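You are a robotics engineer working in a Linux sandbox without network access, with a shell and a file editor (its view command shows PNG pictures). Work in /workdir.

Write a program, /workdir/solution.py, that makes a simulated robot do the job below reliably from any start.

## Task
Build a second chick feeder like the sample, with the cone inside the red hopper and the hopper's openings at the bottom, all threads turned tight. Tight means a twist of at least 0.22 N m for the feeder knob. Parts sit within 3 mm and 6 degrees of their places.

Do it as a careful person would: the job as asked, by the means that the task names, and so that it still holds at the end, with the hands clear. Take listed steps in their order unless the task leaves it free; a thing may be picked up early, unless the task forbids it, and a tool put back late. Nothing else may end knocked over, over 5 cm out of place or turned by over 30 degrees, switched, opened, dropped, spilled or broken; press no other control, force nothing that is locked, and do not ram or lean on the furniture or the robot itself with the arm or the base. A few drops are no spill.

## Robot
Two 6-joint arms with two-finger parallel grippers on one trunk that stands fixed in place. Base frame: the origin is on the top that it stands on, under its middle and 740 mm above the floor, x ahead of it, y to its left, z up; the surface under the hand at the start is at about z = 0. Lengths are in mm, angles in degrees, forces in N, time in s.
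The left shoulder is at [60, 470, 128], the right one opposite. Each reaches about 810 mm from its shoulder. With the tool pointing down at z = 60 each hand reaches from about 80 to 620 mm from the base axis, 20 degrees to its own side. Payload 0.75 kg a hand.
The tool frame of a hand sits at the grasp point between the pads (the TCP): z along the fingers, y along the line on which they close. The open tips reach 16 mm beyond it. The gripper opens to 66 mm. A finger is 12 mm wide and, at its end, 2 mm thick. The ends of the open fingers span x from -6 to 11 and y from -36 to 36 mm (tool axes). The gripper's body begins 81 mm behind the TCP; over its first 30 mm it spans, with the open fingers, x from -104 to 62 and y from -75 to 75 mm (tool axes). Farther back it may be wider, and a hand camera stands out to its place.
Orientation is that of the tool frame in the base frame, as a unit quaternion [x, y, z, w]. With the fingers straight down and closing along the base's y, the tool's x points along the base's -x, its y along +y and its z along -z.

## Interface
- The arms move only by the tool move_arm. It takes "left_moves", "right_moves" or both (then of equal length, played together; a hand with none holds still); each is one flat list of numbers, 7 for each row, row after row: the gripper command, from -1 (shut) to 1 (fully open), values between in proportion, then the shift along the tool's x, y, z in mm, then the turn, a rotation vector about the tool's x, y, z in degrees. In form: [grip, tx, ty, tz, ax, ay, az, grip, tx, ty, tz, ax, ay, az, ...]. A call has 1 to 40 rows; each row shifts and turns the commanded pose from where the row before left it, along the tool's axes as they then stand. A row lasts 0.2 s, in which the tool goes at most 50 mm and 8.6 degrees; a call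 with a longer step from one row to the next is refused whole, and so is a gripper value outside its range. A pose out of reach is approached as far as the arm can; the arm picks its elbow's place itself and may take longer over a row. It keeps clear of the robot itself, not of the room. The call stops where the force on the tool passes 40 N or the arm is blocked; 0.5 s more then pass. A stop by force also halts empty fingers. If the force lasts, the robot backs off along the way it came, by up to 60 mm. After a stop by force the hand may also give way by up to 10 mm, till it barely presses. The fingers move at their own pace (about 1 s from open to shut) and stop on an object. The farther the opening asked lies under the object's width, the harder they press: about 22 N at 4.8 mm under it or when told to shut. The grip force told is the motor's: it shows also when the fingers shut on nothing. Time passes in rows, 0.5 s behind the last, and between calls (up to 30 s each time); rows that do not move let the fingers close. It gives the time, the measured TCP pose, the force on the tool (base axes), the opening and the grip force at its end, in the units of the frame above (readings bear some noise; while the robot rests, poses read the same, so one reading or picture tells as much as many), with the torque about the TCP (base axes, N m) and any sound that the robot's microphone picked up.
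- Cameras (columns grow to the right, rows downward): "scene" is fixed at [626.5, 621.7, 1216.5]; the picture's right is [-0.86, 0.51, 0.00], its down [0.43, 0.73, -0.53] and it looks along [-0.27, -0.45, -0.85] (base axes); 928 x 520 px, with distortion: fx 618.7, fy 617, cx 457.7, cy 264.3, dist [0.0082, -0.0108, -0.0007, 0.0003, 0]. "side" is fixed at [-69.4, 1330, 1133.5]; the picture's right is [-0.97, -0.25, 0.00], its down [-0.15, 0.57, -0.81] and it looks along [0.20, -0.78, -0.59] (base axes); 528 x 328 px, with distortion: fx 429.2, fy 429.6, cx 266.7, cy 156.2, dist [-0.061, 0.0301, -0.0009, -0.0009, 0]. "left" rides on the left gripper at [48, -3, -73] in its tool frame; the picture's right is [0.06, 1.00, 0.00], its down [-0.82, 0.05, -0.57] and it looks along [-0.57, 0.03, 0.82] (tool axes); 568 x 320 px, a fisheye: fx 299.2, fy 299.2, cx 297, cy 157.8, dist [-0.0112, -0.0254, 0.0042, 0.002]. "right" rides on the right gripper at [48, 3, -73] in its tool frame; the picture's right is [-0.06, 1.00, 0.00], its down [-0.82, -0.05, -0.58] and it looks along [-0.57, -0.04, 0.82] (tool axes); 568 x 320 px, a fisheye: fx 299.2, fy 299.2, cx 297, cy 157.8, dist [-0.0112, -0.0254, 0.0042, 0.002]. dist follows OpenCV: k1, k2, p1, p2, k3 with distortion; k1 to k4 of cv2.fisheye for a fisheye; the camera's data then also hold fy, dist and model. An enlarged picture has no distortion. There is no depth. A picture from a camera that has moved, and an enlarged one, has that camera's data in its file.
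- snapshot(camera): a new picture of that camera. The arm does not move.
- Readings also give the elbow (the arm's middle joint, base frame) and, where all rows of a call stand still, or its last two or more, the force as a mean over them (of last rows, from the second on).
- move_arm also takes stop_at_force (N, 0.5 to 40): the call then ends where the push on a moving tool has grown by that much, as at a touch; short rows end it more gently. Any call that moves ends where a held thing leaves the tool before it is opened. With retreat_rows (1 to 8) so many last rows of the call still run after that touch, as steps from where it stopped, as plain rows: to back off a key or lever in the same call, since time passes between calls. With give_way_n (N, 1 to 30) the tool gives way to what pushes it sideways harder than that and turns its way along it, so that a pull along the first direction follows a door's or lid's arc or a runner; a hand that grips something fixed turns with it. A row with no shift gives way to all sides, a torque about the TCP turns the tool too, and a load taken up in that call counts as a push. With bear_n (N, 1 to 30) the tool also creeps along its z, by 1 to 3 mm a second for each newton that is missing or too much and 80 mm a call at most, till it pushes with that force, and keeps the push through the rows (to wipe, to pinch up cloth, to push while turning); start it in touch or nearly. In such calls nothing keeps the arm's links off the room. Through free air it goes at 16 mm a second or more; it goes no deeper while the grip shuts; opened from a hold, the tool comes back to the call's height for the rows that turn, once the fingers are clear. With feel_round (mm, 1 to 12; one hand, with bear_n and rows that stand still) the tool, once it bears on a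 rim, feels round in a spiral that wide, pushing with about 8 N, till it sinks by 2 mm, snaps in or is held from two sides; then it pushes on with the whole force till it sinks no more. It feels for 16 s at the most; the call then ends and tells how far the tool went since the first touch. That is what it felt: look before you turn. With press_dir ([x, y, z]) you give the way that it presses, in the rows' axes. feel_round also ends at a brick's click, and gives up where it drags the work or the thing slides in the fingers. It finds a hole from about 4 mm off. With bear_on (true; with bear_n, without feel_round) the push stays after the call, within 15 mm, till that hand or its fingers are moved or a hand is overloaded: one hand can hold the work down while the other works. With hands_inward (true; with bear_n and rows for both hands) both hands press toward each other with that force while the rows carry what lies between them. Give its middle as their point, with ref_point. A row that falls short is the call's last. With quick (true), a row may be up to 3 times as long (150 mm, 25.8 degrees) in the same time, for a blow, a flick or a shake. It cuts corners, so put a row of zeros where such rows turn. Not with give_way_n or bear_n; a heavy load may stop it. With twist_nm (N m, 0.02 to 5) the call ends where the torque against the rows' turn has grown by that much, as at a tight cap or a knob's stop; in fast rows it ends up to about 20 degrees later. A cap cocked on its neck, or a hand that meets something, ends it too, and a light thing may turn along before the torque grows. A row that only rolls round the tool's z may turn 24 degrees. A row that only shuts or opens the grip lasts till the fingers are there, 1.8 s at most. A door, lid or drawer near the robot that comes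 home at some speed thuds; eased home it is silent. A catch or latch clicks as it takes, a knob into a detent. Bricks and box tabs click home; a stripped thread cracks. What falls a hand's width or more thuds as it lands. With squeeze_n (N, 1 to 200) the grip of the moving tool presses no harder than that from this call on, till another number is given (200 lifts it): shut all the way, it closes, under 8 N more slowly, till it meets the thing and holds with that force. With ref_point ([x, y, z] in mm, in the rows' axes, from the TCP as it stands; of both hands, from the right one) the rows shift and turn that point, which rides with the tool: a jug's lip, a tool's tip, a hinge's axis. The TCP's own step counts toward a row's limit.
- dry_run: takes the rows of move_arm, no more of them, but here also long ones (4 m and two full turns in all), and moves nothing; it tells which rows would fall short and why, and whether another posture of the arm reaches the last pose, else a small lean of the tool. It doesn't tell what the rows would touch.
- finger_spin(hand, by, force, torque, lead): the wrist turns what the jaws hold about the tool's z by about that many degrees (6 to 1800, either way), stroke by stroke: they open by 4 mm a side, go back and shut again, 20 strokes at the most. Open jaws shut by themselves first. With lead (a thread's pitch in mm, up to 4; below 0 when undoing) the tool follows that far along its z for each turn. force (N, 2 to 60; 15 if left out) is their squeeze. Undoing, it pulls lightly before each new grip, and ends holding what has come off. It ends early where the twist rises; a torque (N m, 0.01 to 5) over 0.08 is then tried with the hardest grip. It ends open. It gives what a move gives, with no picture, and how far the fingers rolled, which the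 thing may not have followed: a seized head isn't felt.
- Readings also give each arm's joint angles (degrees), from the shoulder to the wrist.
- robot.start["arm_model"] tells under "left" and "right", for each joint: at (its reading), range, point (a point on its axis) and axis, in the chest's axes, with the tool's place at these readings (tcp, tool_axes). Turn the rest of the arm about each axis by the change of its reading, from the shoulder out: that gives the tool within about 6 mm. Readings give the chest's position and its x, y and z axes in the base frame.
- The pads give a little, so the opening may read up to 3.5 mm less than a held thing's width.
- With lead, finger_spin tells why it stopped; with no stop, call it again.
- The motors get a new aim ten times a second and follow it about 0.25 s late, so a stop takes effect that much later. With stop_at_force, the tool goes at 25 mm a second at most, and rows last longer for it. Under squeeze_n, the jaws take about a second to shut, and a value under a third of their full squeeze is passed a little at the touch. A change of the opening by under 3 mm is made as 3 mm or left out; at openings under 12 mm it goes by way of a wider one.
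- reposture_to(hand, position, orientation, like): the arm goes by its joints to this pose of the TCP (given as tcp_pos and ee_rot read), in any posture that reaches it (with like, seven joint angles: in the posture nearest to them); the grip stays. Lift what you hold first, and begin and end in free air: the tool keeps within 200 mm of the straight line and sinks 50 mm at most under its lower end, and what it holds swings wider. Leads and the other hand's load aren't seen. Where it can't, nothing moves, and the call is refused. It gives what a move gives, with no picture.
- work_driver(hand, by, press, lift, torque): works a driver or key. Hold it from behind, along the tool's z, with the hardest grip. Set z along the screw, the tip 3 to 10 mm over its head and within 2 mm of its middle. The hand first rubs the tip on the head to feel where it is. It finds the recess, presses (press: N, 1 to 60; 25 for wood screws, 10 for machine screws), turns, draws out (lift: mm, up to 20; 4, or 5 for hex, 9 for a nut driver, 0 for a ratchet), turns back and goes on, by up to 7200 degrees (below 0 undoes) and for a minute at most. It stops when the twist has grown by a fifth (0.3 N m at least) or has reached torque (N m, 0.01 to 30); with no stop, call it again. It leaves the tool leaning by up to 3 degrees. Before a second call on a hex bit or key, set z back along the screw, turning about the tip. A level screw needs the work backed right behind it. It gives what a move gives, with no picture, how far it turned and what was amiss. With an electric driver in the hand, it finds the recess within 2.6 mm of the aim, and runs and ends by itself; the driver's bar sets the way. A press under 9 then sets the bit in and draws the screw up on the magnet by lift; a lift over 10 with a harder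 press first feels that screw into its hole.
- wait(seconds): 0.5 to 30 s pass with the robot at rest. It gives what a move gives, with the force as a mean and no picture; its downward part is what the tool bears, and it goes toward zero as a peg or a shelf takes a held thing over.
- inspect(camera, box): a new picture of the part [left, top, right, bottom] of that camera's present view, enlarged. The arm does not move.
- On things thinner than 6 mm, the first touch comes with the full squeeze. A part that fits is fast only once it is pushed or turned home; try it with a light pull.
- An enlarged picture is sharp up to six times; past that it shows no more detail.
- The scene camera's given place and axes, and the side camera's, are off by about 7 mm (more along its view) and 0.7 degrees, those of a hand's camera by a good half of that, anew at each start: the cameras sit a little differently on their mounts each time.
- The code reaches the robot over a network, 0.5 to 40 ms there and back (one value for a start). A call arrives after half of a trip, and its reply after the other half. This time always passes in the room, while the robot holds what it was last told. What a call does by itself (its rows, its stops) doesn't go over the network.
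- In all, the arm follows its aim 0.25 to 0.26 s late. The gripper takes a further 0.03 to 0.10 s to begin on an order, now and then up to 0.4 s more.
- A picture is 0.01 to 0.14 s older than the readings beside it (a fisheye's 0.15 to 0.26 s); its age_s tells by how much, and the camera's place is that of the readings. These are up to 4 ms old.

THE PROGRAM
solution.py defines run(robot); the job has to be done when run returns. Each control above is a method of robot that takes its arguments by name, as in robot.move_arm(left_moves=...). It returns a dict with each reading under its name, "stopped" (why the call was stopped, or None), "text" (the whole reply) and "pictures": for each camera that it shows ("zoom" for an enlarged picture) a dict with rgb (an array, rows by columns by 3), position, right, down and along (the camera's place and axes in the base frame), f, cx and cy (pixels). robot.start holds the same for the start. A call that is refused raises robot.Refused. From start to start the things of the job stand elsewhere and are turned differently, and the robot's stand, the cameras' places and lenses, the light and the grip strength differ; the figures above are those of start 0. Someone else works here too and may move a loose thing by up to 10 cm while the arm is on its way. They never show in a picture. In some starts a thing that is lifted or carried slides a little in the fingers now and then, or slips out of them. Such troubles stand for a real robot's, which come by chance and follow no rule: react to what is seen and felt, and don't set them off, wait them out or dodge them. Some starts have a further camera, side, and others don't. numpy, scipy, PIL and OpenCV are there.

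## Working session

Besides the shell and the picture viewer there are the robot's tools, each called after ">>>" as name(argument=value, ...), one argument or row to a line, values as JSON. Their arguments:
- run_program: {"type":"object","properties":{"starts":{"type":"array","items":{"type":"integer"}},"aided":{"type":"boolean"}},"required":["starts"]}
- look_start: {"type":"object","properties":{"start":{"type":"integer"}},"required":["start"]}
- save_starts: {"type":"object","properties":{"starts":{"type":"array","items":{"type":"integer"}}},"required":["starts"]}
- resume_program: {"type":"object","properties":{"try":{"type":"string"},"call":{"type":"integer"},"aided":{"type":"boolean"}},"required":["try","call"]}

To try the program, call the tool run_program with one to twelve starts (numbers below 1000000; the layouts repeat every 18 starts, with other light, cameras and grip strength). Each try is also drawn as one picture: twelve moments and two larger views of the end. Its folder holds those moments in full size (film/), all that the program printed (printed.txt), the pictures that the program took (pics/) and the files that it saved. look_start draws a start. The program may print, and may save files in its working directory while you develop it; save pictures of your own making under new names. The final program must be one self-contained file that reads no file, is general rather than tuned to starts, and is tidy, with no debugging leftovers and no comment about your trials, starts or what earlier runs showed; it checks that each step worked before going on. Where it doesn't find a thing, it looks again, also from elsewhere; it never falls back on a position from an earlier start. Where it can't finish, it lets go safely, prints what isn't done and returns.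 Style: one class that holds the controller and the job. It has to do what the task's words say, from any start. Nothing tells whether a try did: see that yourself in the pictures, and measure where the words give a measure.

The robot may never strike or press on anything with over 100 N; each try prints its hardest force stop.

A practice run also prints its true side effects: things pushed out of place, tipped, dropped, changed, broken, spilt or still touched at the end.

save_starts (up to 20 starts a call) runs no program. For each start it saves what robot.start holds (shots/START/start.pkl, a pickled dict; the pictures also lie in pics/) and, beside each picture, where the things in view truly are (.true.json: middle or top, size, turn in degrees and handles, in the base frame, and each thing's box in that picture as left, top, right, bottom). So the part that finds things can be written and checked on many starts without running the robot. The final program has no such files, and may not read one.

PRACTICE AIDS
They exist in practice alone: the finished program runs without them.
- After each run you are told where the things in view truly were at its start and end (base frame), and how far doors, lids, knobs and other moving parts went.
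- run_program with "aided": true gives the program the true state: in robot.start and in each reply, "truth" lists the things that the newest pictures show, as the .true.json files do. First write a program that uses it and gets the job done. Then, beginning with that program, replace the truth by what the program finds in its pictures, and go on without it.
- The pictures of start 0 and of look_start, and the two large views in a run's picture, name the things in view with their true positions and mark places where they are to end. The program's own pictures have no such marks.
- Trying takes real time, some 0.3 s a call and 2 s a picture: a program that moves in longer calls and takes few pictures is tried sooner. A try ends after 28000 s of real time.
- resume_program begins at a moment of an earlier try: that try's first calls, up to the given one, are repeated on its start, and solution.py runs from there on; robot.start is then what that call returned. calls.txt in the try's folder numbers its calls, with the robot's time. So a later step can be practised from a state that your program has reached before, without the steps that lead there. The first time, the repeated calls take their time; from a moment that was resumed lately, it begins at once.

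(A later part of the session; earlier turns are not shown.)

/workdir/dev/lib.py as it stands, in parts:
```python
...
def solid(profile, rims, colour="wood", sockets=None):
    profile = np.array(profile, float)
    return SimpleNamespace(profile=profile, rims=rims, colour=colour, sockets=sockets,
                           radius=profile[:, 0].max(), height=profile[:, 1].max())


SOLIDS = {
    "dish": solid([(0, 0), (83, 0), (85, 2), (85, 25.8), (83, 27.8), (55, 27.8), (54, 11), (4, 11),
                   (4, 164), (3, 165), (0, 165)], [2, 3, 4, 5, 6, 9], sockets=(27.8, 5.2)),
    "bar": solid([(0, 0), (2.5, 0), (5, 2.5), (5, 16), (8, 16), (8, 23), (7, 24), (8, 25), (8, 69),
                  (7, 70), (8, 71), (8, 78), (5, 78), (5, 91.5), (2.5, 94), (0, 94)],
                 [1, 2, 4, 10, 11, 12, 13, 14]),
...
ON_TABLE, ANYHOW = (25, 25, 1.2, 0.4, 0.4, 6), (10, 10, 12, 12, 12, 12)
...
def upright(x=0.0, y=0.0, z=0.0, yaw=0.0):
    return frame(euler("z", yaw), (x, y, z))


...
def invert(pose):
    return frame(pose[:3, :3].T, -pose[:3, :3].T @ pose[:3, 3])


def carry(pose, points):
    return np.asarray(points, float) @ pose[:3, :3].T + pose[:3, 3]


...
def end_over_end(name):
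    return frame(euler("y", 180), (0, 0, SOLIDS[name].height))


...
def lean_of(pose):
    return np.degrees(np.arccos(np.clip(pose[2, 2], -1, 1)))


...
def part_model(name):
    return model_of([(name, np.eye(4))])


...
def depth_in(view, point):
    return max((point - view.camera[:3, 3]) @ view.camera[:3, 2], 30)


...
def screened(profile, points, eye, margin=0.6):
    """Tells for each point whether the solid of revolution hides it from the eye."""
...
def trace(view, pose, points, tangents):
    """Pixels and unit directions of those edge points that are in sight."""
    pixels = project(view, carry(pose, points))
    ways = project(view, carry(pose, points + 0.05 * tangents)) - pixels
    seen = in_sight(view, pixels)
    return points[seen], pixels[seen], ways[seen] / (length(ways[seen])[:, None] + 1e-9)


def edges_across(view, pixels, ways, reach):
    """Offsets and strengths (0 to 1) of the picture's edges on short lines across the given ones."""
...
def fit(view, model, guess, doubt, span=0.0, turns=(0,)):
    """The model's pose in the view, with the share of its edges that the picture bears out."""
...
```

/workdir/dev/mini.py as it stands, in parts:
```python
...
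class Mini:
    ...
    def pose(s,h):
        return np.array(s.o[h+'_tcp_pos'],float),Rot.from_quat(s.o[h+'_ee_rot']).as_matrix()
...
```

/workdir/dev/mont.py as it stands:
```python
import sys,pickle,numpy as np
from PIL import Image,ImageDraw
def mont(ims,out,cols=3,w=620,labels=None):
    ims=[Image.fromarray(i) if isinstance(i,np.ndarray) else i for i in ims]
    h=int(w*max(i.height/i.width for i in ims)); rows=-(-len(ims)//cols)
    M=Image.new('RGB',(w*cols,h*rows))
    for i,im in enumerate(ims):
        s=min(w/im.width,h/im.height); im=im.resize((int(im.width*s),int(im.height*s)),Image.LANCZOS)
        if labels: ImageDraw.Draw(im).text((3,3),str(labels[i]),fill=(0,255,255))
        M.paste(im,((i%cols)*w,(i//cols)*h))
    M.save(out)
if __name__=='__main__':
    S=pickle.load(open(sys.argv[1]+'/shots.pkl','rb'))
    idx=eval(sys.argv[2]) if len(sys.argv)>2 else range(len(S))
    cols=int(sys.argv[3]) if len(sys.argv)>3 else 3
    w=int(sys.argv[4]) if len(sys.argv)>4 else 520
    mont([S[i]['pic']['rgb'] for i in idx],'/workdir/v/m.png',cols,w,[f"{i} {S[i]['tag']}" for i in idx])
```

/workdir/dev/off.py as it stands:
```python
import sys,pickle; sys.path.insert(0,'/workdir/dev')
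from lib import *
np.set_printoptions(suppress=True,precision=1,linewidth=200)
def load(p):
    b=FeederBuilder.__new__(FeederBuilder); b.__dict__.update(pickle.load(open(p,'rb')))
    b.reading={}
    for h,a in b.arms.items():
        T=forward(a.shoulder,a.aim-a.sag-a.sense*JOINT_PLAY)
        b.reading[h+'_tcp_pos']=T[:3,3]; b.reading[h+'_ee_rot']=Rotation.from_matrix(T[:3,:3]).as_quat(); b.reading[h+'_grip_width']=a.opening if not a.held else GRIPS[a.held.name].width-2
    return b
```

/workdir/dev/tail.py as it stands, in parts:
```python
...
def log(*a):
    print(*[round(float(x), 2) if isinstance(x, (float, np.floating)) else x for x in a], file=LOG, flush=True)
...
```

```bash
cd /workdir/dev && cat > m2.py <<'E'
from off import *
import lib
R=pickle.load(open('marks.pkl','rb'))
def V(d): return SimpleNamespace(image=d['image'].astype(np.float32)/255,camera=d['camera'],focal=d['focal'],centre=d['centre'],blind=np.zeros(d['image'].shape[:2],np.uint8),screens=[],slopes={},tints={})
if __name__=='__main__':
    K=[r for r in R if r[2]=='knob' and 40<lean_of(r[5])<140 and r[4]>0.8]; print(len(K))
    S=[r for r in R if r[2]=='knob' and lean_of(r[5])<5 and r[4]>0.8][::4]
    for rt,a,c in [(12,7,14.5),(12,7.5,14.5),(12,6.5,14.5),(12,7,15),(12,7,15.5),(12,7,14),(12.5,7,14.5),(11.5,7,14.5),(12,7,16),(12,6.5,15.5)]:
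        SOLIDS['knob']=solid([(0,0),(rt,0),(17,a),(17,a+c),(rt,2*a+c),(0,2*a+c)],[1,2,3,4],'brown')
        out=[]
        for G in (K,S):
            fs=[fit(V(r[6]),part_model('knob'),r[5]@upright(z=2),ANYHOW,3) for r in G]; out.append(np.mean([f.score for f in fs]).round(3))
        print(rt,a,c,out,np.median([f.pose[2,3] for f in fs]).round(1))
E
python3 m2.py
```

```text
9
12 7 14.5 [np.float32(0.925), np.float32(0.95)] 2.1
12 7.5 14.5 [np.float32(0.736), np.float32(0.855)] 1.0
12 6.5 14.5 [np.float32(0.826), np.float32(0.833)] 3.7
12 7 15 [np.float32(0.938), np.float32(0.95)] 1.2
12 7 15.5 [np.float32(0.899), np.float32(0.929)] 0.2
12 7 14 [np.float32(0.814), np.float32(0.84)] 3.0
12.5 7 14.5 [np.float32(0.774), np.float32(0.775)] 1.7
11.5 7 14.5 [np.float32(0.807), np.float32(0.761)] 2.8
12 7 16 [np.float32(0.742), np.float32(0.779)] -0.9
12 6.5 15.5 [np.float32(0.764), np.float32(0.854)] 1.5
```

```bash
cd /workdir/dev && cat > m3.py <<'E'
from m2 import *
SOLIDS['knob']=solid([(0,0),(12,0),(17,7),(17,22),(12,29),(0,29)],[1,2,3,4],'brown')
def marks(view,name,pose,radius,z,reach):
    angles=np.radians(np.arange(0,360,4)); around=np.c_[np.cos(angles),np.sin(angles),0*angles]
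    points=radius*around+(0,0,z)
    seen=~screened(SOLIDS[name].profile,points,carry(invert(pose),view.camera[:3,3]))
    if seen.sum()<3: return 0,0
    _,pixels,ways=trace(view,pose,points[seen],np.cross((0,0,1),around)[seen])
    if len(pixels)<3: return 0,0
    s=edges_across(view,pixels,ways,reach)[2].max(1)
    return len(s)/90,s.mean()
P={'knob':[(4.3,0,3)],'lid':[(22.5,0,3),(22.5,0,5)],'tube':[(28,16,3),(28,18,3),(28,20,3),(28,18,6)]}
for name in ('knob','lid','tube'):
    print(name)
    for r in R:
        if r[2]!=name or r[4]<0.7: continue
        view=V(r[6]); f=fit(view,part_model(name),r[5]@upright(z=2*(name=='knob')),ANYHOW,3); pose=f.pose
        if name=='tube' and lean_of(pose)<20 and r[1]%3: continue
        if name=='knob' and lean_of(pose)<20 and r[1]%2: continue
        fl=pose@end_over_end(name)
        if name=='lid': fl=fit(view,part_model(name),fl,ANYHOW).pose
        print(f'{r[0]}:{r[1]:3d} {f.score:.2f} lean{lean_of(pose):4.0f}',' || '.join(' | '.join('%.2f:%.2f'%marks(view,name,p,*a) for p in (pose,fl)) for a in P[name]))
E
python3 m3.py
```

```text
knob
54: 26 0.84 lean   0 0.00:0.00 | 1.00:0.03
54: 40 0.86 lean   0 0.00:0.00 | 1.00:0.00
54: 44 0.99 lean   0 0.00:0.00 | 1.00:0.00
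54: 48 0.98 lean   2 0.00:0.00 | 1.00:0.01
54: 98 0.96 lean   1 0.00:0.00 | 1.00:0.03
55: 30 0.94 lean   1 0.00:0.00 | 1.00:0.02
55: 39 0.95 lean  55 0.00:0.00 | 1.00:0.94
55: 41 0.93 lean  56 0.00:0.00 | 1.00:0.56
55: 42 0.95 lean  55 0.00:0.00 | 1.00:0.63
55: 44 0.98 lean   2 0.00:0.00 | 1.00:1.00
56: 28 0.85 lean   0 0.00:0.00 | 1.00:0.01
56: 32 0.96 lean   0 0.00:0.00 | 1.00:0.02
56: 34 0.90 lean  90 0.00:0.00 | 1.00:0.63
56: 36 0.94 lean  90 0.00:0.00 | 1.00:0.78
56: 37 0.95 lean  90 0.00:0.00 | 1.00:0.73
56: 40 0.96 lean   0 0.00:0.00 | 1.00:0.95
56: 86 0.99 lean   1 0.00:0.00 | 1.00:0.54
56: 88 0.99 lean   0 0.00:0.00 | 1.00:1.00
56: 90 0.99 lean   0 0.00:0.00 | 1.00:1.00
57: 34 0.89 lean   0 0.00:0.00 | 1.00:0.01
57: 46 0.92 lean   0 0.00:0.00 | 1.00:0.01
57: 49 0.94 lean  85 0.00:0.00 | 1.00:0.03
57: 51 0.94 lean  85 0.00:0.00 | 1.00:0.03
57: 52 0.92 lean  85 0.00:0.00 | 1.00:0.03
57: 54 0.99 lean   0 0.00:0.00 | 1.00:0.00
57: 96 0.98 lean   0 0.00:0.00 | 1.00:0.01
lid
54: 24 0.99 lean   0 0.00:0.00 | 1.00:0.26 || 0.00:0.00 | 1.00:0.29
54: 50 0.96 lean   0 0.00:0.00 | 1.00:0.04 || 0.00:0.00 | 1.00:0.06
54: 51 0.90 lean   0 0.00:0.00 | 1.00:0.01 || 0.00:0.00 | 1.00:0.01
54: 53 1.00 lean   0 0.00:0.00 | 1.00:0.27 || 0.00:0.00 | 1.00:0.77
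54: 55 1.00 lean   0 0.00:0.00 | 1.00:0.40 || 0.00:0.00 | 1.00:0.87
54: 56 0.82 lean   0 0.00:0.00 | 1.00:0.51 || 0.00:0.00 | 1.00:0.59
54: 57 0.85 lean   0 0.00:0.00 | 1.00:0.49 || 0.00:0.00 | 1.00:0.65
54: 59 1.00 lean   0 0.00:0.00 | 1.00:0.20 || 0.00:0.00 | 1.00:0.87
54: 60 1.00 lean   0 0.00:0.00 | 1.00:0.32 || 0.00:0.00 | 1.00:0.87
54: 61 0.81 lean   0 0.00:0.00 | 1.00:0.51 || 0.00:0.00 | 1.00:0.58
54: 62 0.85 lean   0 0.00:0.00 | 1.00:0.53 || 0.00:0.00 | 1.00:0.72
54: 64 1.00 lean   0 0.00:0.00 | 1.00:0.23 || 0.00:0.00 | 1.00:0.85
54: 65 0.99 lean   0 0.00:0.00 | 1.00:0.32 || 0.00:0.00 | 1.00:0.88
54: 66 0.82 lean   0 0.00:0.00 | 1.00:0.51 || 0.00:0.00 | 1.00:0.56
54: 67 0.83 lean   0 0.00:0.00 | 1.00:0.53 || 0.00:0.00 | 1.00:0.58
54: 69 1.00 lean   0 0.00:0.00 | 1.00:0.22 || 0.00:0.00 | 1.00:0.86
54: 70 0.99 lean   0 0.00:0.00 | 1.00:0.33 || 0.00:0.00 | 1.00:0.87
54: 71 0.80 lean   0 0.00:0.00 | 1.00:0.50 || 0.00:0.00 | 1.00:0.58
54: 72 0.85 lean   0 0.00:0.00 | 1.00:0.51 || 0.00:0.00 | 1.00:0.65
55: 24 0.99 lean   0 0.00:0.00 | 1.00:0.16 || 0.00:0.00 | 1.00:0.25
55: 47 0.94 lean   0 0.00:0.00 | 1.00:0.09 || 0.00:0.00 | 1.00:0.10
55: 48 0.83 lean   0 0.00:0.00 | 1.00:0.07 || 0.00:0.00 | 1.00:0.17
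56: 25 1.00 lean   0 0.00:0.00 | 1.00:0.14 || 0.00:0.00 | 1.00:0.23
56: 42 1.00 lean   1 0.00:0.00 | 1.00:0.04 || 0.00:0.00 | 1.00:0.08
56: 43 0.91 lean   0 0.00:0.00 | 1.00:0.04 || 0.00:0.00 | 1.00:0.09
56: 45 1.00 lean   0 0.00:0.00 | 1.00:0.23 || 0.00:0.00 | 1.00:0.34
56: 46 1.00 lean   0 0.00:0.00 | 1.00:0.23 || 0.00:0.00 | 1.00:0.37
56: 49 1.00 lean   0 0.00:0.00 | 1.00:0.31 || 0.00:0.00 | 1.00:0.42
56: 50 0.99 lean   0 0.00:0.00 | 1.00:0.35 || 0.00:0.00 | 1.00:0.51
56: 51 0.99 lean   0 0.00:0.00 | 1.00:0.37 || 0.00:0.00 | 1.00:0.55
56: 52 0.99 lean   0 0.00:0.00 | 1.00:0.62 || 0.00:0.00 | 1.00:0.94
57: 25 1.00 lean   0 0.00:0.00 | 1.00:0.14 || 0.00:0.00 | 1.00:0.21
57: 57 0.93 lean   0 0.03:0.09 | 1.00:0.11 || 0.03:0.56 | 1.00:0.16
57: 58 0.85 lean   0 0.04:0.25 | 1.00:0.13 || 0.04:1.00 | 1.00:0.19
57: 60 1.00 lean   0 0.00:0.00 | 1.00:0.26 || 0.00:0.00 | 1.00:0.35
57: 61 1.00 lean   0 0.00:0.00 | 1.00:0.28 || 0.00:0.00 | 1.00:0.42
57: 62 1.00 lean   0 0.00:0.00 | 1.00:0.49 || 0.00:0.00 | 1.00:0.82
57: 63 0.99 lean   0 0.00:0.00 | 1.00:0.48 || 0.00:0.00 | 1.00:0.77
tube
54: 75 0.89 lean   0 0.32:0.68 | 0.43:0.32 || 0.37:0.70 | 0.43:0.28 || 0.43:0.42 | 0.43:0.27 || 0.37:0.77 | 0.43:0.37
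54: 77 0.79 lean  90 0.47:0.14 | 0.47:0.38 || 0.47:0.14 | 0.47:0.32 || 0.47:0.15 | 0.47:0.20 || 0.47:0.20 | 0.47:0.41
54: 79 0.81 lean  99 0.24:0.09 | 0.37:0.06 || 0.24:0.08 | 0.37:0.22 || 0.24:0.07 | 0.36:0.19 || 0.24:0.09 | 0.37:0.32
54: 80 0.94 lean  90 0.39:0.51 | 0.39:0.26 || 0.39:0.49 | 0.39:0.34 || 0.39:0.49 | 0.39:0.31 || 0.39:0.63 | 0.39:0.41
55: 51 0.84 lean   0 0.37:0.23 | 0.43:0.20 || 0.42:0.31 | 0.43:0.21 || 0.42:0.18 | 0.43:0.21 || 0.42:0.39 | 0.43:0.26
55: 53 0.83 lean  90 0.47:0.16 | 0.47:0.17 || 0.47:0.27 | 0.47:0.17 || 0.47:0.12 | 0.47:0.17 || 0.47:0.33 | 0.47:0.21
55: 55 1.00 lean  91 0.00:0.00 | 0.44:0.23 || 0.00:0.00 | 0.44:0.22 || 0.03:1.00 | 0.44:0.22 || 0.00:0.00 | 0.44:0.28
55: 56 1.00 lean  91 0.00:0.00 | 0.42:0.24 || 0.00:0.00 | 0.42:0.24 || 0.00:0.00 | 0.42:0.21 || 0.00:0.00 | 0.42:0.29
55: 58 0.93 lean  90 0.04:1.00 | 0.43:0.21 || 0.07:1.00 | 0.43:0.18 || 0.10:0.89 | 0.43:0.18 || 0.07:1.00 | 0.43:0.21
55: 59 0.99 lean  90 0.10:0.89 | 0.43:0.23 || 0.13:0.77 | 0.43:0.25 || 0.16:0.66 | 0.43:0.29 || 0.13:1.00 | 0.43:0.31
56: 54 0.92 lean   3 0.43:0.40 | 0.43:0.28 || 0.43:0.41 | 0.43:0.28 || 0.43:0.27 | 0.43:0.28 || 0.43:0.57 | 0.43:0.31
56: 61 0.90 lean  85 0.49:0.11 | 0.00:0.00 || 0.49:0.11 | 0.00:0.00 || 0.49:0.13 | 0.00:0.00 || 0.49:0.17 | 0.00:0.00
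56: 63 0.82 lean  89 0.48:0.34 | 0.48:0.17 || 0.48:0.46 | 0.48:0.16 || 0.48:0.20 | 0.48:0.17 || 0.48:0.58 | 0.48:0.20
56: 65 1.00 lean  88 0.00:0.00 | 0.43:0.18 || 0.00:0.00 | 0.43:0.20 || 0.03:1.00 | 0.43:0.20 || 0.00:0.00 | 0.43:0.24
56: 66 1.00 lean  88 0.00:0.00 | 0.42:0.30 || 0.00:0.00 | 0.42:0.28 || 0.00:0.00 | 0.42:0.28 || 0.00:0.00 | 0.42:0.38
56: 68 0.91 lean  90 0.00:0.00 | 0.43:0.17 || 0.04:1.00 | 0.43:0.18 || 0.08:1.00 | 0.43:0.19 || 0.04:1.00 | 0.43:0.26
56: 69 1.00 lean  90 0.06:1.00 | 0.42:0.18 || 0.08:1.00 | 0.42:0.17 || 0.10:1.00 | 0.42:0.23 || 0.08:1.00 | 0.42:0.24
56: 72 0.92 lean   0 0.40:0.57 | 0.40:0.17 || 0.40:0.56 | 0.40:0.17 || 0.40:0.52 | 0.40:0.17 || 0.40:0.65 | 0.40:0.28
57: 66 0.86 lean   0 0.39:0.67 | 0.42:0.21 || 0.42:0.53 | 0.42:0.21 || 0.42:0.21 | 0.42:0.21 || 0.42:0.63 | 0.42:0.26
57: 72 0.89 lean  91 0.48:0.19 | 0.48:0.33 || 0.48:0.18 | 0.48:0.43 || 0.48:0.18 | 0.48:0.16 || 0.48:0.20 | 0.48:0.47
57: 74 1.00 lean  90 0.00:0.00 | 0.44:0.23 || 0.00:0.00 | 0.44:0.23 || 0.00:0.00 | 0.44:0.23 || 0.00:0.00 | 0.44:0.28
57: 75 1.00 lean  90 0.00:0.00 | 0.43:0.23 || 0.00:0.00 | 0.43:0.24 || 0.00:0.00 | 0.43:0.22 || 0.00:0.00 | 0.43:0.32
57: 77 0.93 lean  90 0.09:1.00 | 0.44:0.20 || 0.11:1.00 | 0.44:0.22 || 0.13:0.83 | 0.44:0.18 || 0.11:1.00 | 0.44:0.26
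57: 78 1.00 lean  90 0.10:0.89 | 0.43:0.15 || 0.13:0.92 | 0.43:0.19 || 0.17:0.73 | 0.43:0.16 || 0.13:1.00 | 0.43:0.19
57: 81 0.93 lean   0 0.39:0.61 | 0.39:0.26 || 0.39:0.64 | 0.39:0.26 || 0.39:0.62 | 0.39:0.23 || 0.39:0.73 | 0.39:0.32
```

```bash
cd /workdir/dev && cat > m3.py <<'E'
from m2 import *
SOLIDS['knob']=solid([(0,0),(12,0),(17,7),(17,22),(12,29),(0,29)],[1,2,3,4],'brown')
def marks(view,name,pose,radius,z,mm):
    angles=np.radians(np.arange(0,360,4)); around=np.c_[np.cos(angles),np.sin(angles),0*angles]
    points=radius*around+(0,0,z)
    seen=~screened(SOLIDS[name].profile,points,carry(invert(pose),view.camera[:3,3]),2.2)
    _,pixels,ways=trace(view,pose,points[seen],np.cross((0,0,1),around)[seen])
    if len(pixels)<3: return 0,0
    s=edges_across(view,pixels,ways,int(mm*view.focal/depth_in(view,pose[:3,3]))+2)[2].max(1)
    return len(s)/90,s.mean()
P={'knob':[(4.3,0,0.6),(4.3,0,1)],'lid':[(23.5,0,1),(24,0,0.6),(24,0,1)],'tube':[(27,17.5,1),(27,17.5,2)]}
for name in ('knob','lid','tube'):
    print(name)
    for r in R:
        if r[2]!=name or r[4]<0.7: continue
        view=V(r[6]); f=fit(view,part_model(name),r[5]@upright(z=2*(name=='knob')),ANYHOW,3); pose=f.pose
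        if name=='tube' and lean_of(pose)<20 and r[1]%3: continue
        if name=='knob' and lean_of(pose)<20 and r[1]%4: continue
        if name=='lid' and r[0]==54 and r[1]>58: continue
        fl=pose@end_over_end(name)
        print(f'{r[0]}:{r[1]:3d} {f.score:.2f} lean{lean_of(pose):4.0f}',' || '.join(' | '.join('%.2f:%.2f'%marks(view,name,p,*a) for p in (pose,fl)) for a in P[name]))
E
python3 m3.py
```

```text
knob
54: 40 0.86 lean   0 0.00:0.00 | 1.00:0.02 || 0.00:0.00 | 1.00:0.02
54: 44 0.99 lean   0 0.00:0.00 | 1.00:0.00 || 0.00:0.00 | 1.00:0.00
54: 48 0.98 lean   2 0.00:0.00 | 1.00:0.02 || 0.00:0.00 | 1.00:0.03
55: 39 0.95 lean  55 0.00:0.00 | 1.00:1.00 || 0.00:0.00 | 1.00:1.00
55: 41 0.93 lean  56 0.00:0.00 | 1.00:0.67 || 0.00:0.00 | 1.00:0.93
55: 42 0.95 lean  55 0.00:0.00 | 1.00:0.67 || 0.00:0.00 | 1.00:0.92
55: 44 0.98 lean   2 0.00:0.00 | 1.00:1.00 || 0.00:0.00 | 1.00:1.00
56: 28 0.85 lean   0 0.00:0.00 | 1.00:0.02 || 0.00:0.00 | 1.00:0.02
56: 32 0.96 lean   0 0.00:0.00 | 1.00:0.04 || 0.00:0.00 | 1.00:0.05
56: 34 0.90 lean  90 0.00:0.00 | 1.00:0.70 || 0.00:0.00 | 1.00:0.92
56: 36 0.94 lean  90 0.00:0.00 | 1.00:0.86 || 0.00:0.00 | 1.00:0.91
56: 37 0.95 lean  90 0.00:0.00 | 1.00:0.76 || 0.00:0.00 | 1.00:0.85
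56: 40 0.96 lean   0 0.00:0.00 | 1.00:0.99 || 0.00:0.00 | 1.00:1.00
56: 88 0.99 lean   0 0.00:0.00 | 1.00:1.00 || 0.00:0.00 | 1.00:1.00
57: 49 0.94 lean  85 0.00:0.00 | 1.00:0.04 || 0.00:0.00 | 1.00:0.04
57: 51 0.94 lean  85 0.00:0.00 | 1.00:0.04 || 0.00:0.00 | 1.00:0.07
57: 52 0.92 lean  85 0.00:0.00 | 1.00:0.07 || 0.00:0.00 | 1.00:0.08
57: 96 0.98 lean   0 0.00:0.00 | 1.00:0.01 || 0.00:0.00 | 1.00:0.01
lid
54: 24 0.99 lean   0 0.14:1.00 | 1.00:0.33 || 0.20:1.00 | 1.00:0.33 || 0.20:1.00 | 1.00:0.36
54: 50 0.96 lean   0 0.36:0.23 | 1.00:0.12 || 0.38:0.14 | 1.00:0.07 || 0.38:0.23 | 1.00:0.11
54: 51 0.90 lean   0 0.36:0.27 | 1.00:0.06 || 0.38:0.13 | 1.00:0.03 || 0.38:0.20 | 1.00:0.06
54: 53 1.00 lean   0 0.00:0.00 | 1.00:0.73 || 0.00:0.00 | 1.00:0.62 || 0.00:0.00 | 1.00:0.73
54: 55 1.00 lean   0 0.00:0.00 | 1.00:0.73 || 0.00:0.00 | 1.00:0.63 || 0.00:0.00 | 1.00:0.73
54: 56 0.82 lean   0 0.04:1.00 | 1.00:0.66 || 0.13:1.00 | 1.00:0.61 || 0.13:1.00 | 1.00:0.66
54: 57 0.85 lean   0 0.03:1.00 | 1.00:0.88 || 0.14:1.00 | 1.00:0.86 || 0.14:1.00 | 1.00:0.90
55: 24 0.99 lean   0 0.37:0.66 | 1.00:0.27 || 0.39:0.46 | 1.00:0.23 || 0.39:0.71 | 1.00:0.27
55: 47 0.94 lean   0 0.36:0.44 | 1.00:0.15 || 0.38:0.40 | 1.00:0.11 || 0.38:0.46 | 1.00:0.14
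55: 48 0.83 lean   0 0.33:0.41 | 1.00:0.23 || 0.36:0.33 | 1.00:0.17 || 0.36:0.42 | 1.00:0.22
56: 25 1.00 lean   0 0.29:0.58 | 1.00:0.27 || 0.32:0.37 | 1.00:0.18 || 0.32:0.47 | 1.00:0.21
56: 42 1.00 lean   1 0.33:0.27 | 1.00:0.14 || 0.36:0.22 | 1.00:0.09 || 0.36:0.28 | 1.00:0.13
56: 43 0.91 lean   0 0.33:0.20 | 1.00:0.11 || 0.36:0.20 | 1.00:0.07 || 0.36:0.24 | 1.00:0.13
56: 45 1.00 lean   0 0.00:0.00 | 1.00:0.82 || 0.00:0.00 | 1.00:0.60 || 0.00:0.00 | 1.00:0.79
56: 46 1.00 lean   0 0.00:0.00 | 1.00:0.84 || 0.00:0.00 | 1.00:0.62 || 0.00:0.00 | 1.00:0.79
56: 49 1.00 lean   0 0.00:0.00 | 1.00:0.90 || 0.00:0.00 | 1.00:0.59 || 0.00:0.00 | 1.00:0.90
56: 50 0.99 lean   0 0.00:0.00 | 1.00:0.91 || 0.00:0.00 | 1.00:0.65 || 0.00:0.00 | 1.00:0.88
56: 51 0.99 lean   0 0.00:0.00 | 1.00:0.94 || 0.00:0.00 | 1.00:0.89 || 0.00:0.00 | 1.00:0.96
56: 52 0.99 lean   0 0.00:0.00 | 1.00:0.96 || 0.00:0.00 | 1.00:0.87 || 0.00:0.00 | 1.00:0.96
57: 25 1.00 lean   0 0.38:0.56 | 1.00:0.24 || 0.40:0.31 | 1.00:0.16 || 0.40:0.59 | 1.00:0.22
57: 57 0.93 lean   0 0.37:0.50 | 1.00:0.24 || 0.39:0.41 | 1.00:0.19 || 0.39:0.68 | 1.00:0.23
57: 58 0.85 lean   0 0.38:0.42 | 1.00:0.23 || 0.39:0.28 | 1.00:0.17 || 0.39:0.39 | 1.00:0.25
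57: 60 1.00 lean   0 0.00:0.00 | 1.00:0.84 || 0.00:0.00 | 1.00:0.63 || 0.00:0.00 | 1.00:0.79
57: 61 1.00 lean   0 0.00:0.00 | 1.00:0.85 || 0.00:0.00 | 1.00:0.62 || 0.00:0.00 | 1.00:0.86
57: 62 1.00 lean   0 0.00:0.00 | 1.00:0.72 || 0.00:0.00 | 1.00:0.53 || 0.00:0.00 | 1.00:0.73
57: 63 0.99 lean   0 0.00:0.00 | 1.00:0.88 || 0.00:0.00 | 1.00:0.72 || 0.00:0.00 | 1.00:0.91
tube
54: 75 0.89 lean   0 0.14:0.39 | 0.28:0.08 || 0.14:0.39 | 0.28:0.11
54: 77 0.79 lean  90 0.33:0.00 | 0.29:0.23 || 0.33:0.00 | 0.29:0.27
54: 79 0.81 lean  99 0.17:0.03 | 0.31:0.28 || 0.17:0.03 | 0.31:0.36
54: 80 0.94 lean  90 0.00:0.00 | 0.12:0.14 || 0.00:0.00 | 0.12:0.19
55: 51 0.84 lean   0 0.14:0.51 | 0.28:0.00 || 0.14:0.51 | 0.28:0.00
55: 53 0.83 lean  90 0.29:0.27 | 0.31:0.00 || 0.29:0.34 | 0.31:0.00
55: 55 1.00 lean  91 0.00:0.00 | 0.30:0.00 || 0.00:0.00 | 0.30:0.00
55: 56 1.00 lean  91 0.00:0.00 | 0.28:0.00 || 0.00:0.00 | 0.28:0.00
55: 58 0.93 lean  90 0.00:0.00 | 0.30:0.00 || 0.00:0.00 | 0.30:0.00
55: 59 0.99 lean  90 0.00:0.00 | 0.30:0.09 || 0.00:0.00 | 0.30:0.14
56: 54 0.92 lean   3 0.17:0.37 | 0.28:0.03 || 0.17:0.45 | 0.28:0.03
56: 61 0.90 lean  85 0.34:0.14 | 0.00:0.00 || 0.34:0.20 | 0.00:0.00
56: 63 0.82 lean  89 0.31:0.43 | 0.32:0.00 || 0.31:0.50 | 0.32:0.00
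56: 65 1.00 lean  88 0.00:0.00 | 0.30:0.00 || 0.00:0.00 | 0.30:0.00
56: 66 1.00 lean  88 0.00:0.00 | 0.28:0.07 || 0.00:0.00 | 0.28:0.10
56: 68 0.91 lean  90 0.00:0.00 | 0.30:0.00 || 0.00:0.00 | 0.30:0.01
56: 69 1.00 lean  90 0.00:0.00 | 0.29:0.00 || 0.00:0.00 | 0.29:0.00
56: 72 0.92 lean   0 0.00:0.00 | 0.20:0.00 || 0.00:0.00 | 0.20:0.00
57: 66 0.86 lean   0 0.17:0.00 | 0.28:0.00 || 0.17:0.00 | 0.28:0.00
57: 72 0.89 lean  91 0.33:0.01 | 0.33:0.30 || 0.33:0.01 | 0.33:0.40
57: 74 1.00 lean  90 0.00:0.00 | 0.30:0.01 || 0.00:0.00 | 0.30:0.01
57: 75 1.00 lean  90 0.00:0.00 | 0.28:0.01 || 0.00:0.00 | 0.28:0.01
57: 77 0.93 lean  90 0.00:0.00 | 0.31:0.06 || 0.00:0.00 | 0.31:0.06
57: 78 1.00 lean  90 0.00:0.00 | 0.30:0.01 || 0.00:0.00 | 0.30:0.01
57: 81 0.93 lean   0 0.00:0.00 | 0.00:0.00 || 0.00:0.00 | 0.00:0.00
```

```bash
cd /workdir && for r in 54 55 56; do echo == $r; sed -n '/=== TEST cone/,$p' runs/038_start$r/log.txt | sed '/RESULT/q' | grep -v " 0\.[0-5][0-9] n" | cut -c1-150 | sed -n '7,36p'; done; cd dev;  python3 - <<'E'
from mont import mont; from PIL import Image
import re
L=[]
for r in (54,55,56):
    t=open(f'../runs/038_start{r}/log.txt').read().split('=== TEST cone')[1].split('DROP')[1].split('RESULT')[0]
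    ids=[int(x) for x in re.findall(r'fit(\d+) cone 0\.[6-9]',t)][:3]; L+=[(r,i) for i in ids]
    L.append((r,int(re.findall(r'anyhow(\d+)',t)[0])))
mont([Image.open(f'../runs/038_start{r}/fit{i:03d}.jpg') for r,i in L],'../v/m.png',4,420)
E
```

```text
== 54
    -> None tool [413.8 192.4  83.5] F [-0.1  0.4 -2.6] w 16.5 part [413.2 186.6  36.5] yaw -98.9 lean 0.8
   DROP cone [417.9 264.8  56.2] yaw -25.6 lean 89.5
TRUTH ([465.0, 335.0, 16.0], 'tilt', 109)
[381 t686] find cone [ 0.  0. 10.]
[383 t691] find_fallen left  cone
   anyhow87 cone 2s [468. 335.  15.] [324. 166.  30.] [436. 216.  16.]
   fit88 cone 0.90 n257 [451.1 350.8  23.4] yaw 135.2 lean 109.1 d [0.5 0.4 0.9]
   -> find_fallen 0.9 [451.1 350.8  23.4] yaw 135.2 lean 109.1
   -> find False
[387 t691] pick_fallen cone [313.  36.  10.]
[387 t691] lay_handy cone
[387 t691] pick left cone [451. 351.  23.] [ 9.  0. 40.] 
   fit92 cone 0.99 n221 [449.1 351.9  22.9] yaw 137.1 lean 108.7 d [-1.9  1.  -0.4]
   fit93 cone 1.00 n229 [448.8 352.   22.7] yaw 139.0 lean 108.6 d [-0.3  0.1 -0.1]
[393 t706] advance left [479. 325.  18.]  8 
    -> -1.0 tool [479.  325.2  17.6] F [ 3.4 -1.6  0.4] w 39.5
    -> None tool [477.8 321.6  50.6] F [ 1.2 -1.3 -1.6] w 15.7 part [450.3 352.5  55.6] yaw -41.9 lean 108.2
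[403 t719] put_down left [446. 274.  23.]
   fit94 cone 0.97 n111 [-40.5   0.6   7.8] yaw -46.3 lean 89.8 d [ 0.1  4.9 -0.1]
[406 t729] advance left [435. 235.  18.] 
    -> -1.0 tool [435.6 234.8  17.6] F [-1.2 -0.5  8.8] w 15.7 part [446.2 274.4  22.4] yaw -104.7 lean 107.7
[414 t739] pick left cone [446. 274.  23.] [ 8.  0. 44.] 
   fit95 cone 0.97 n221 [446.1 273.5  23.3] yaw -103.5 lean 108.5 d [ 0.1 -0.8 -0.4]
   fit96 cone 0.95 n227 [445.9 273.7  23.5] yaw -102.5 lean 108.6 d [-0.2  0.2  0.1]
[420 t749] advance left [434. 231.  17.]  8 
    -> 0.5 tool [434.8 230.6  17.5] F [ 3.1 -5.5 -0.4] w 39.8
    -> None tool [434.7 231.9  49.2] F [ 0.7 -0.9 -2.8] w 15.7 part [446.2 274.7  55.1] yaw -105.2 lean 108.5
[429 t761] put_aside left
   RAISED put_aside there is no place to put the cone
[429 t761] put_aside left
== 55
    -> None tool [430.8 319.2  78.8] F [ 2.  -0.3 -2. ] w 17.1 part [431.5 324.5  32.3] yaw 83.4 lean 0.3
   DROP cone [437.3 207.1  54.3] yaw 158.5 lean 68.6
TRUTH ([350.0, 148.0, 16.0], 'tilt', 108)
[311 t567] find cone [ 0.  0. 10.]
[313 t574] find_fallen left  cone
   anyhow66 cone 0s [351. 148.  13.]
   fit67 cone 0.79 n131 [357.4 130.   29.5] yaw -55.1 lean 117.1 d [0.5 2.6 5.9]
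   -> find_fallen 0.79 [357.4 130.   29.5] yaw -55.1 lean 117.1
   -> find False
[314 t574] pick_fallen cone [248. 115.  10.]
[314 t574] lay_handy cone
[314 t574] pick left cone [357. 130.  30.] [ 9.  0. 40.] 
   fit68 cone 0.97 n221 [358.6 127.4  24.8] yaw -51.2 lean 108.1 d [ 0.7 -1.2 -1.3]
   fit69 cone 0.94 n232 [358.5 127.4  24.5] yaw -46.7 lean 108.1 d [-0.1 -0.  -0.3]
[320 t584] advance left [350. 167.  20.]  8 
    -> 5.4 tool [350.8 169.6  24.9] F [-5.3  9.1 15.4] w 38.7
   RAISED pick the fingers didn't get round the cone
   RAISED lay_handy the fingers didn't get round the cone
   RAISED pick_fallen the fingers didn't get round the cone
[329 t595] pick_fallen cone [248. 115.  10.]
[329 t595] lay_handy cone
[329 t595] pick left cone [358. 127.  25.] [ 8.  0. 43.] 
   fit70 cone 0.98 n222 [358.7 127.3  24.7] yaw -47.0 lean 108.2 d [ 0.2 -0.   0.2]
   fit71 cone 0.97 n231 [358.8 127.7  25.2] yaw -48.4 lean 108.1 d [0.1 0.4 0.5]
[335 t606] advance left [349. 170.  19.]  8 
    -> 7.6 tool [352.3 174.4  25.4] F [-6.1  7.3 10.6] w 39.8
   RAISED pick the fingers didn't get round the cone
   RAISED lay_handy the fingers didn't get round the cone
   RAISED pick_fallen the fingers didn't get round the cone
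[343 t616] pick_fallen cone [248. 115.  10.]
== 56
    -> None tool [439.8 218.5  79.3] F [ 0.4  0.3 -3.2] w 16.9 part [440.1 212.9  31.8] yaw -79.2 lean 0.5
   DROP cone [444.6 298.7  60.5] yaw -79.4 lean 77.9
TRUTH ([544.0, 210.0, 16.0], 'tilt', 108)
[350 t636] find cone [ 0.  0. 10.]
[352 t640] find_fallen left  cone
   anyhow76 cone 1s [545. 215.  15.] [587. 244.  15.]
   fit77 cone 0.91 n263 [560.2 233.1  22.3] yaw 43.6 lean 108.3 d [0.8 0.5 0.2]
   -> find_fallen 0.91 [560.2 233.1  22.3] yaw 43.6 lean 108.3
   -> find False
[354 t640] pick_fallen cone [320.  39.  11.]
[354 t640] lay_handy cone
   RAISED lay_handy no hand can get at the fallen cone
   RAISED pick_fallen no hand can get at the fallen cone
[354 t640] find cone [ 0.  0. 10.]
[356 t644] find_fallen left  cone
   anyhow79 cone 0s [546. 217.  15.]
   fit80 cone 0.95 n274 [561.2 234.8  22.2] yaw 37.0 lean 108.3 d [ 0.9  0.1 -0.8]
   -> find_fallen 0.95 [561.2 234.8  22.2] yaw 37.0 lean 108.3
   -> find False
[357 t644] pick_fallen cone [320.  39.  11.]
[357 t644] lay_handy cone
   RAISED lay_handy no hand can get at the fallen cone
   RAISED pick_fallen no hand can get at the fallen cone
[357 t644] find cone [ 0.  0. 10.]
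[359 t647] find_fallen left  cone
   anyhow81 cone 0s [545. 217.  16.]
   fit82 cone 0.93 n270 [561.2 235.   22.2] yaw 39.5 lean 108.3 d [ 1.2  0.  -1.4]
   -> find_fallen 0.93 [561.2 235.   22.2] yaw 39.5 lean 108.3
   -> find False
[360 t647] pick_fallen cone [320.  39.  11.]
```

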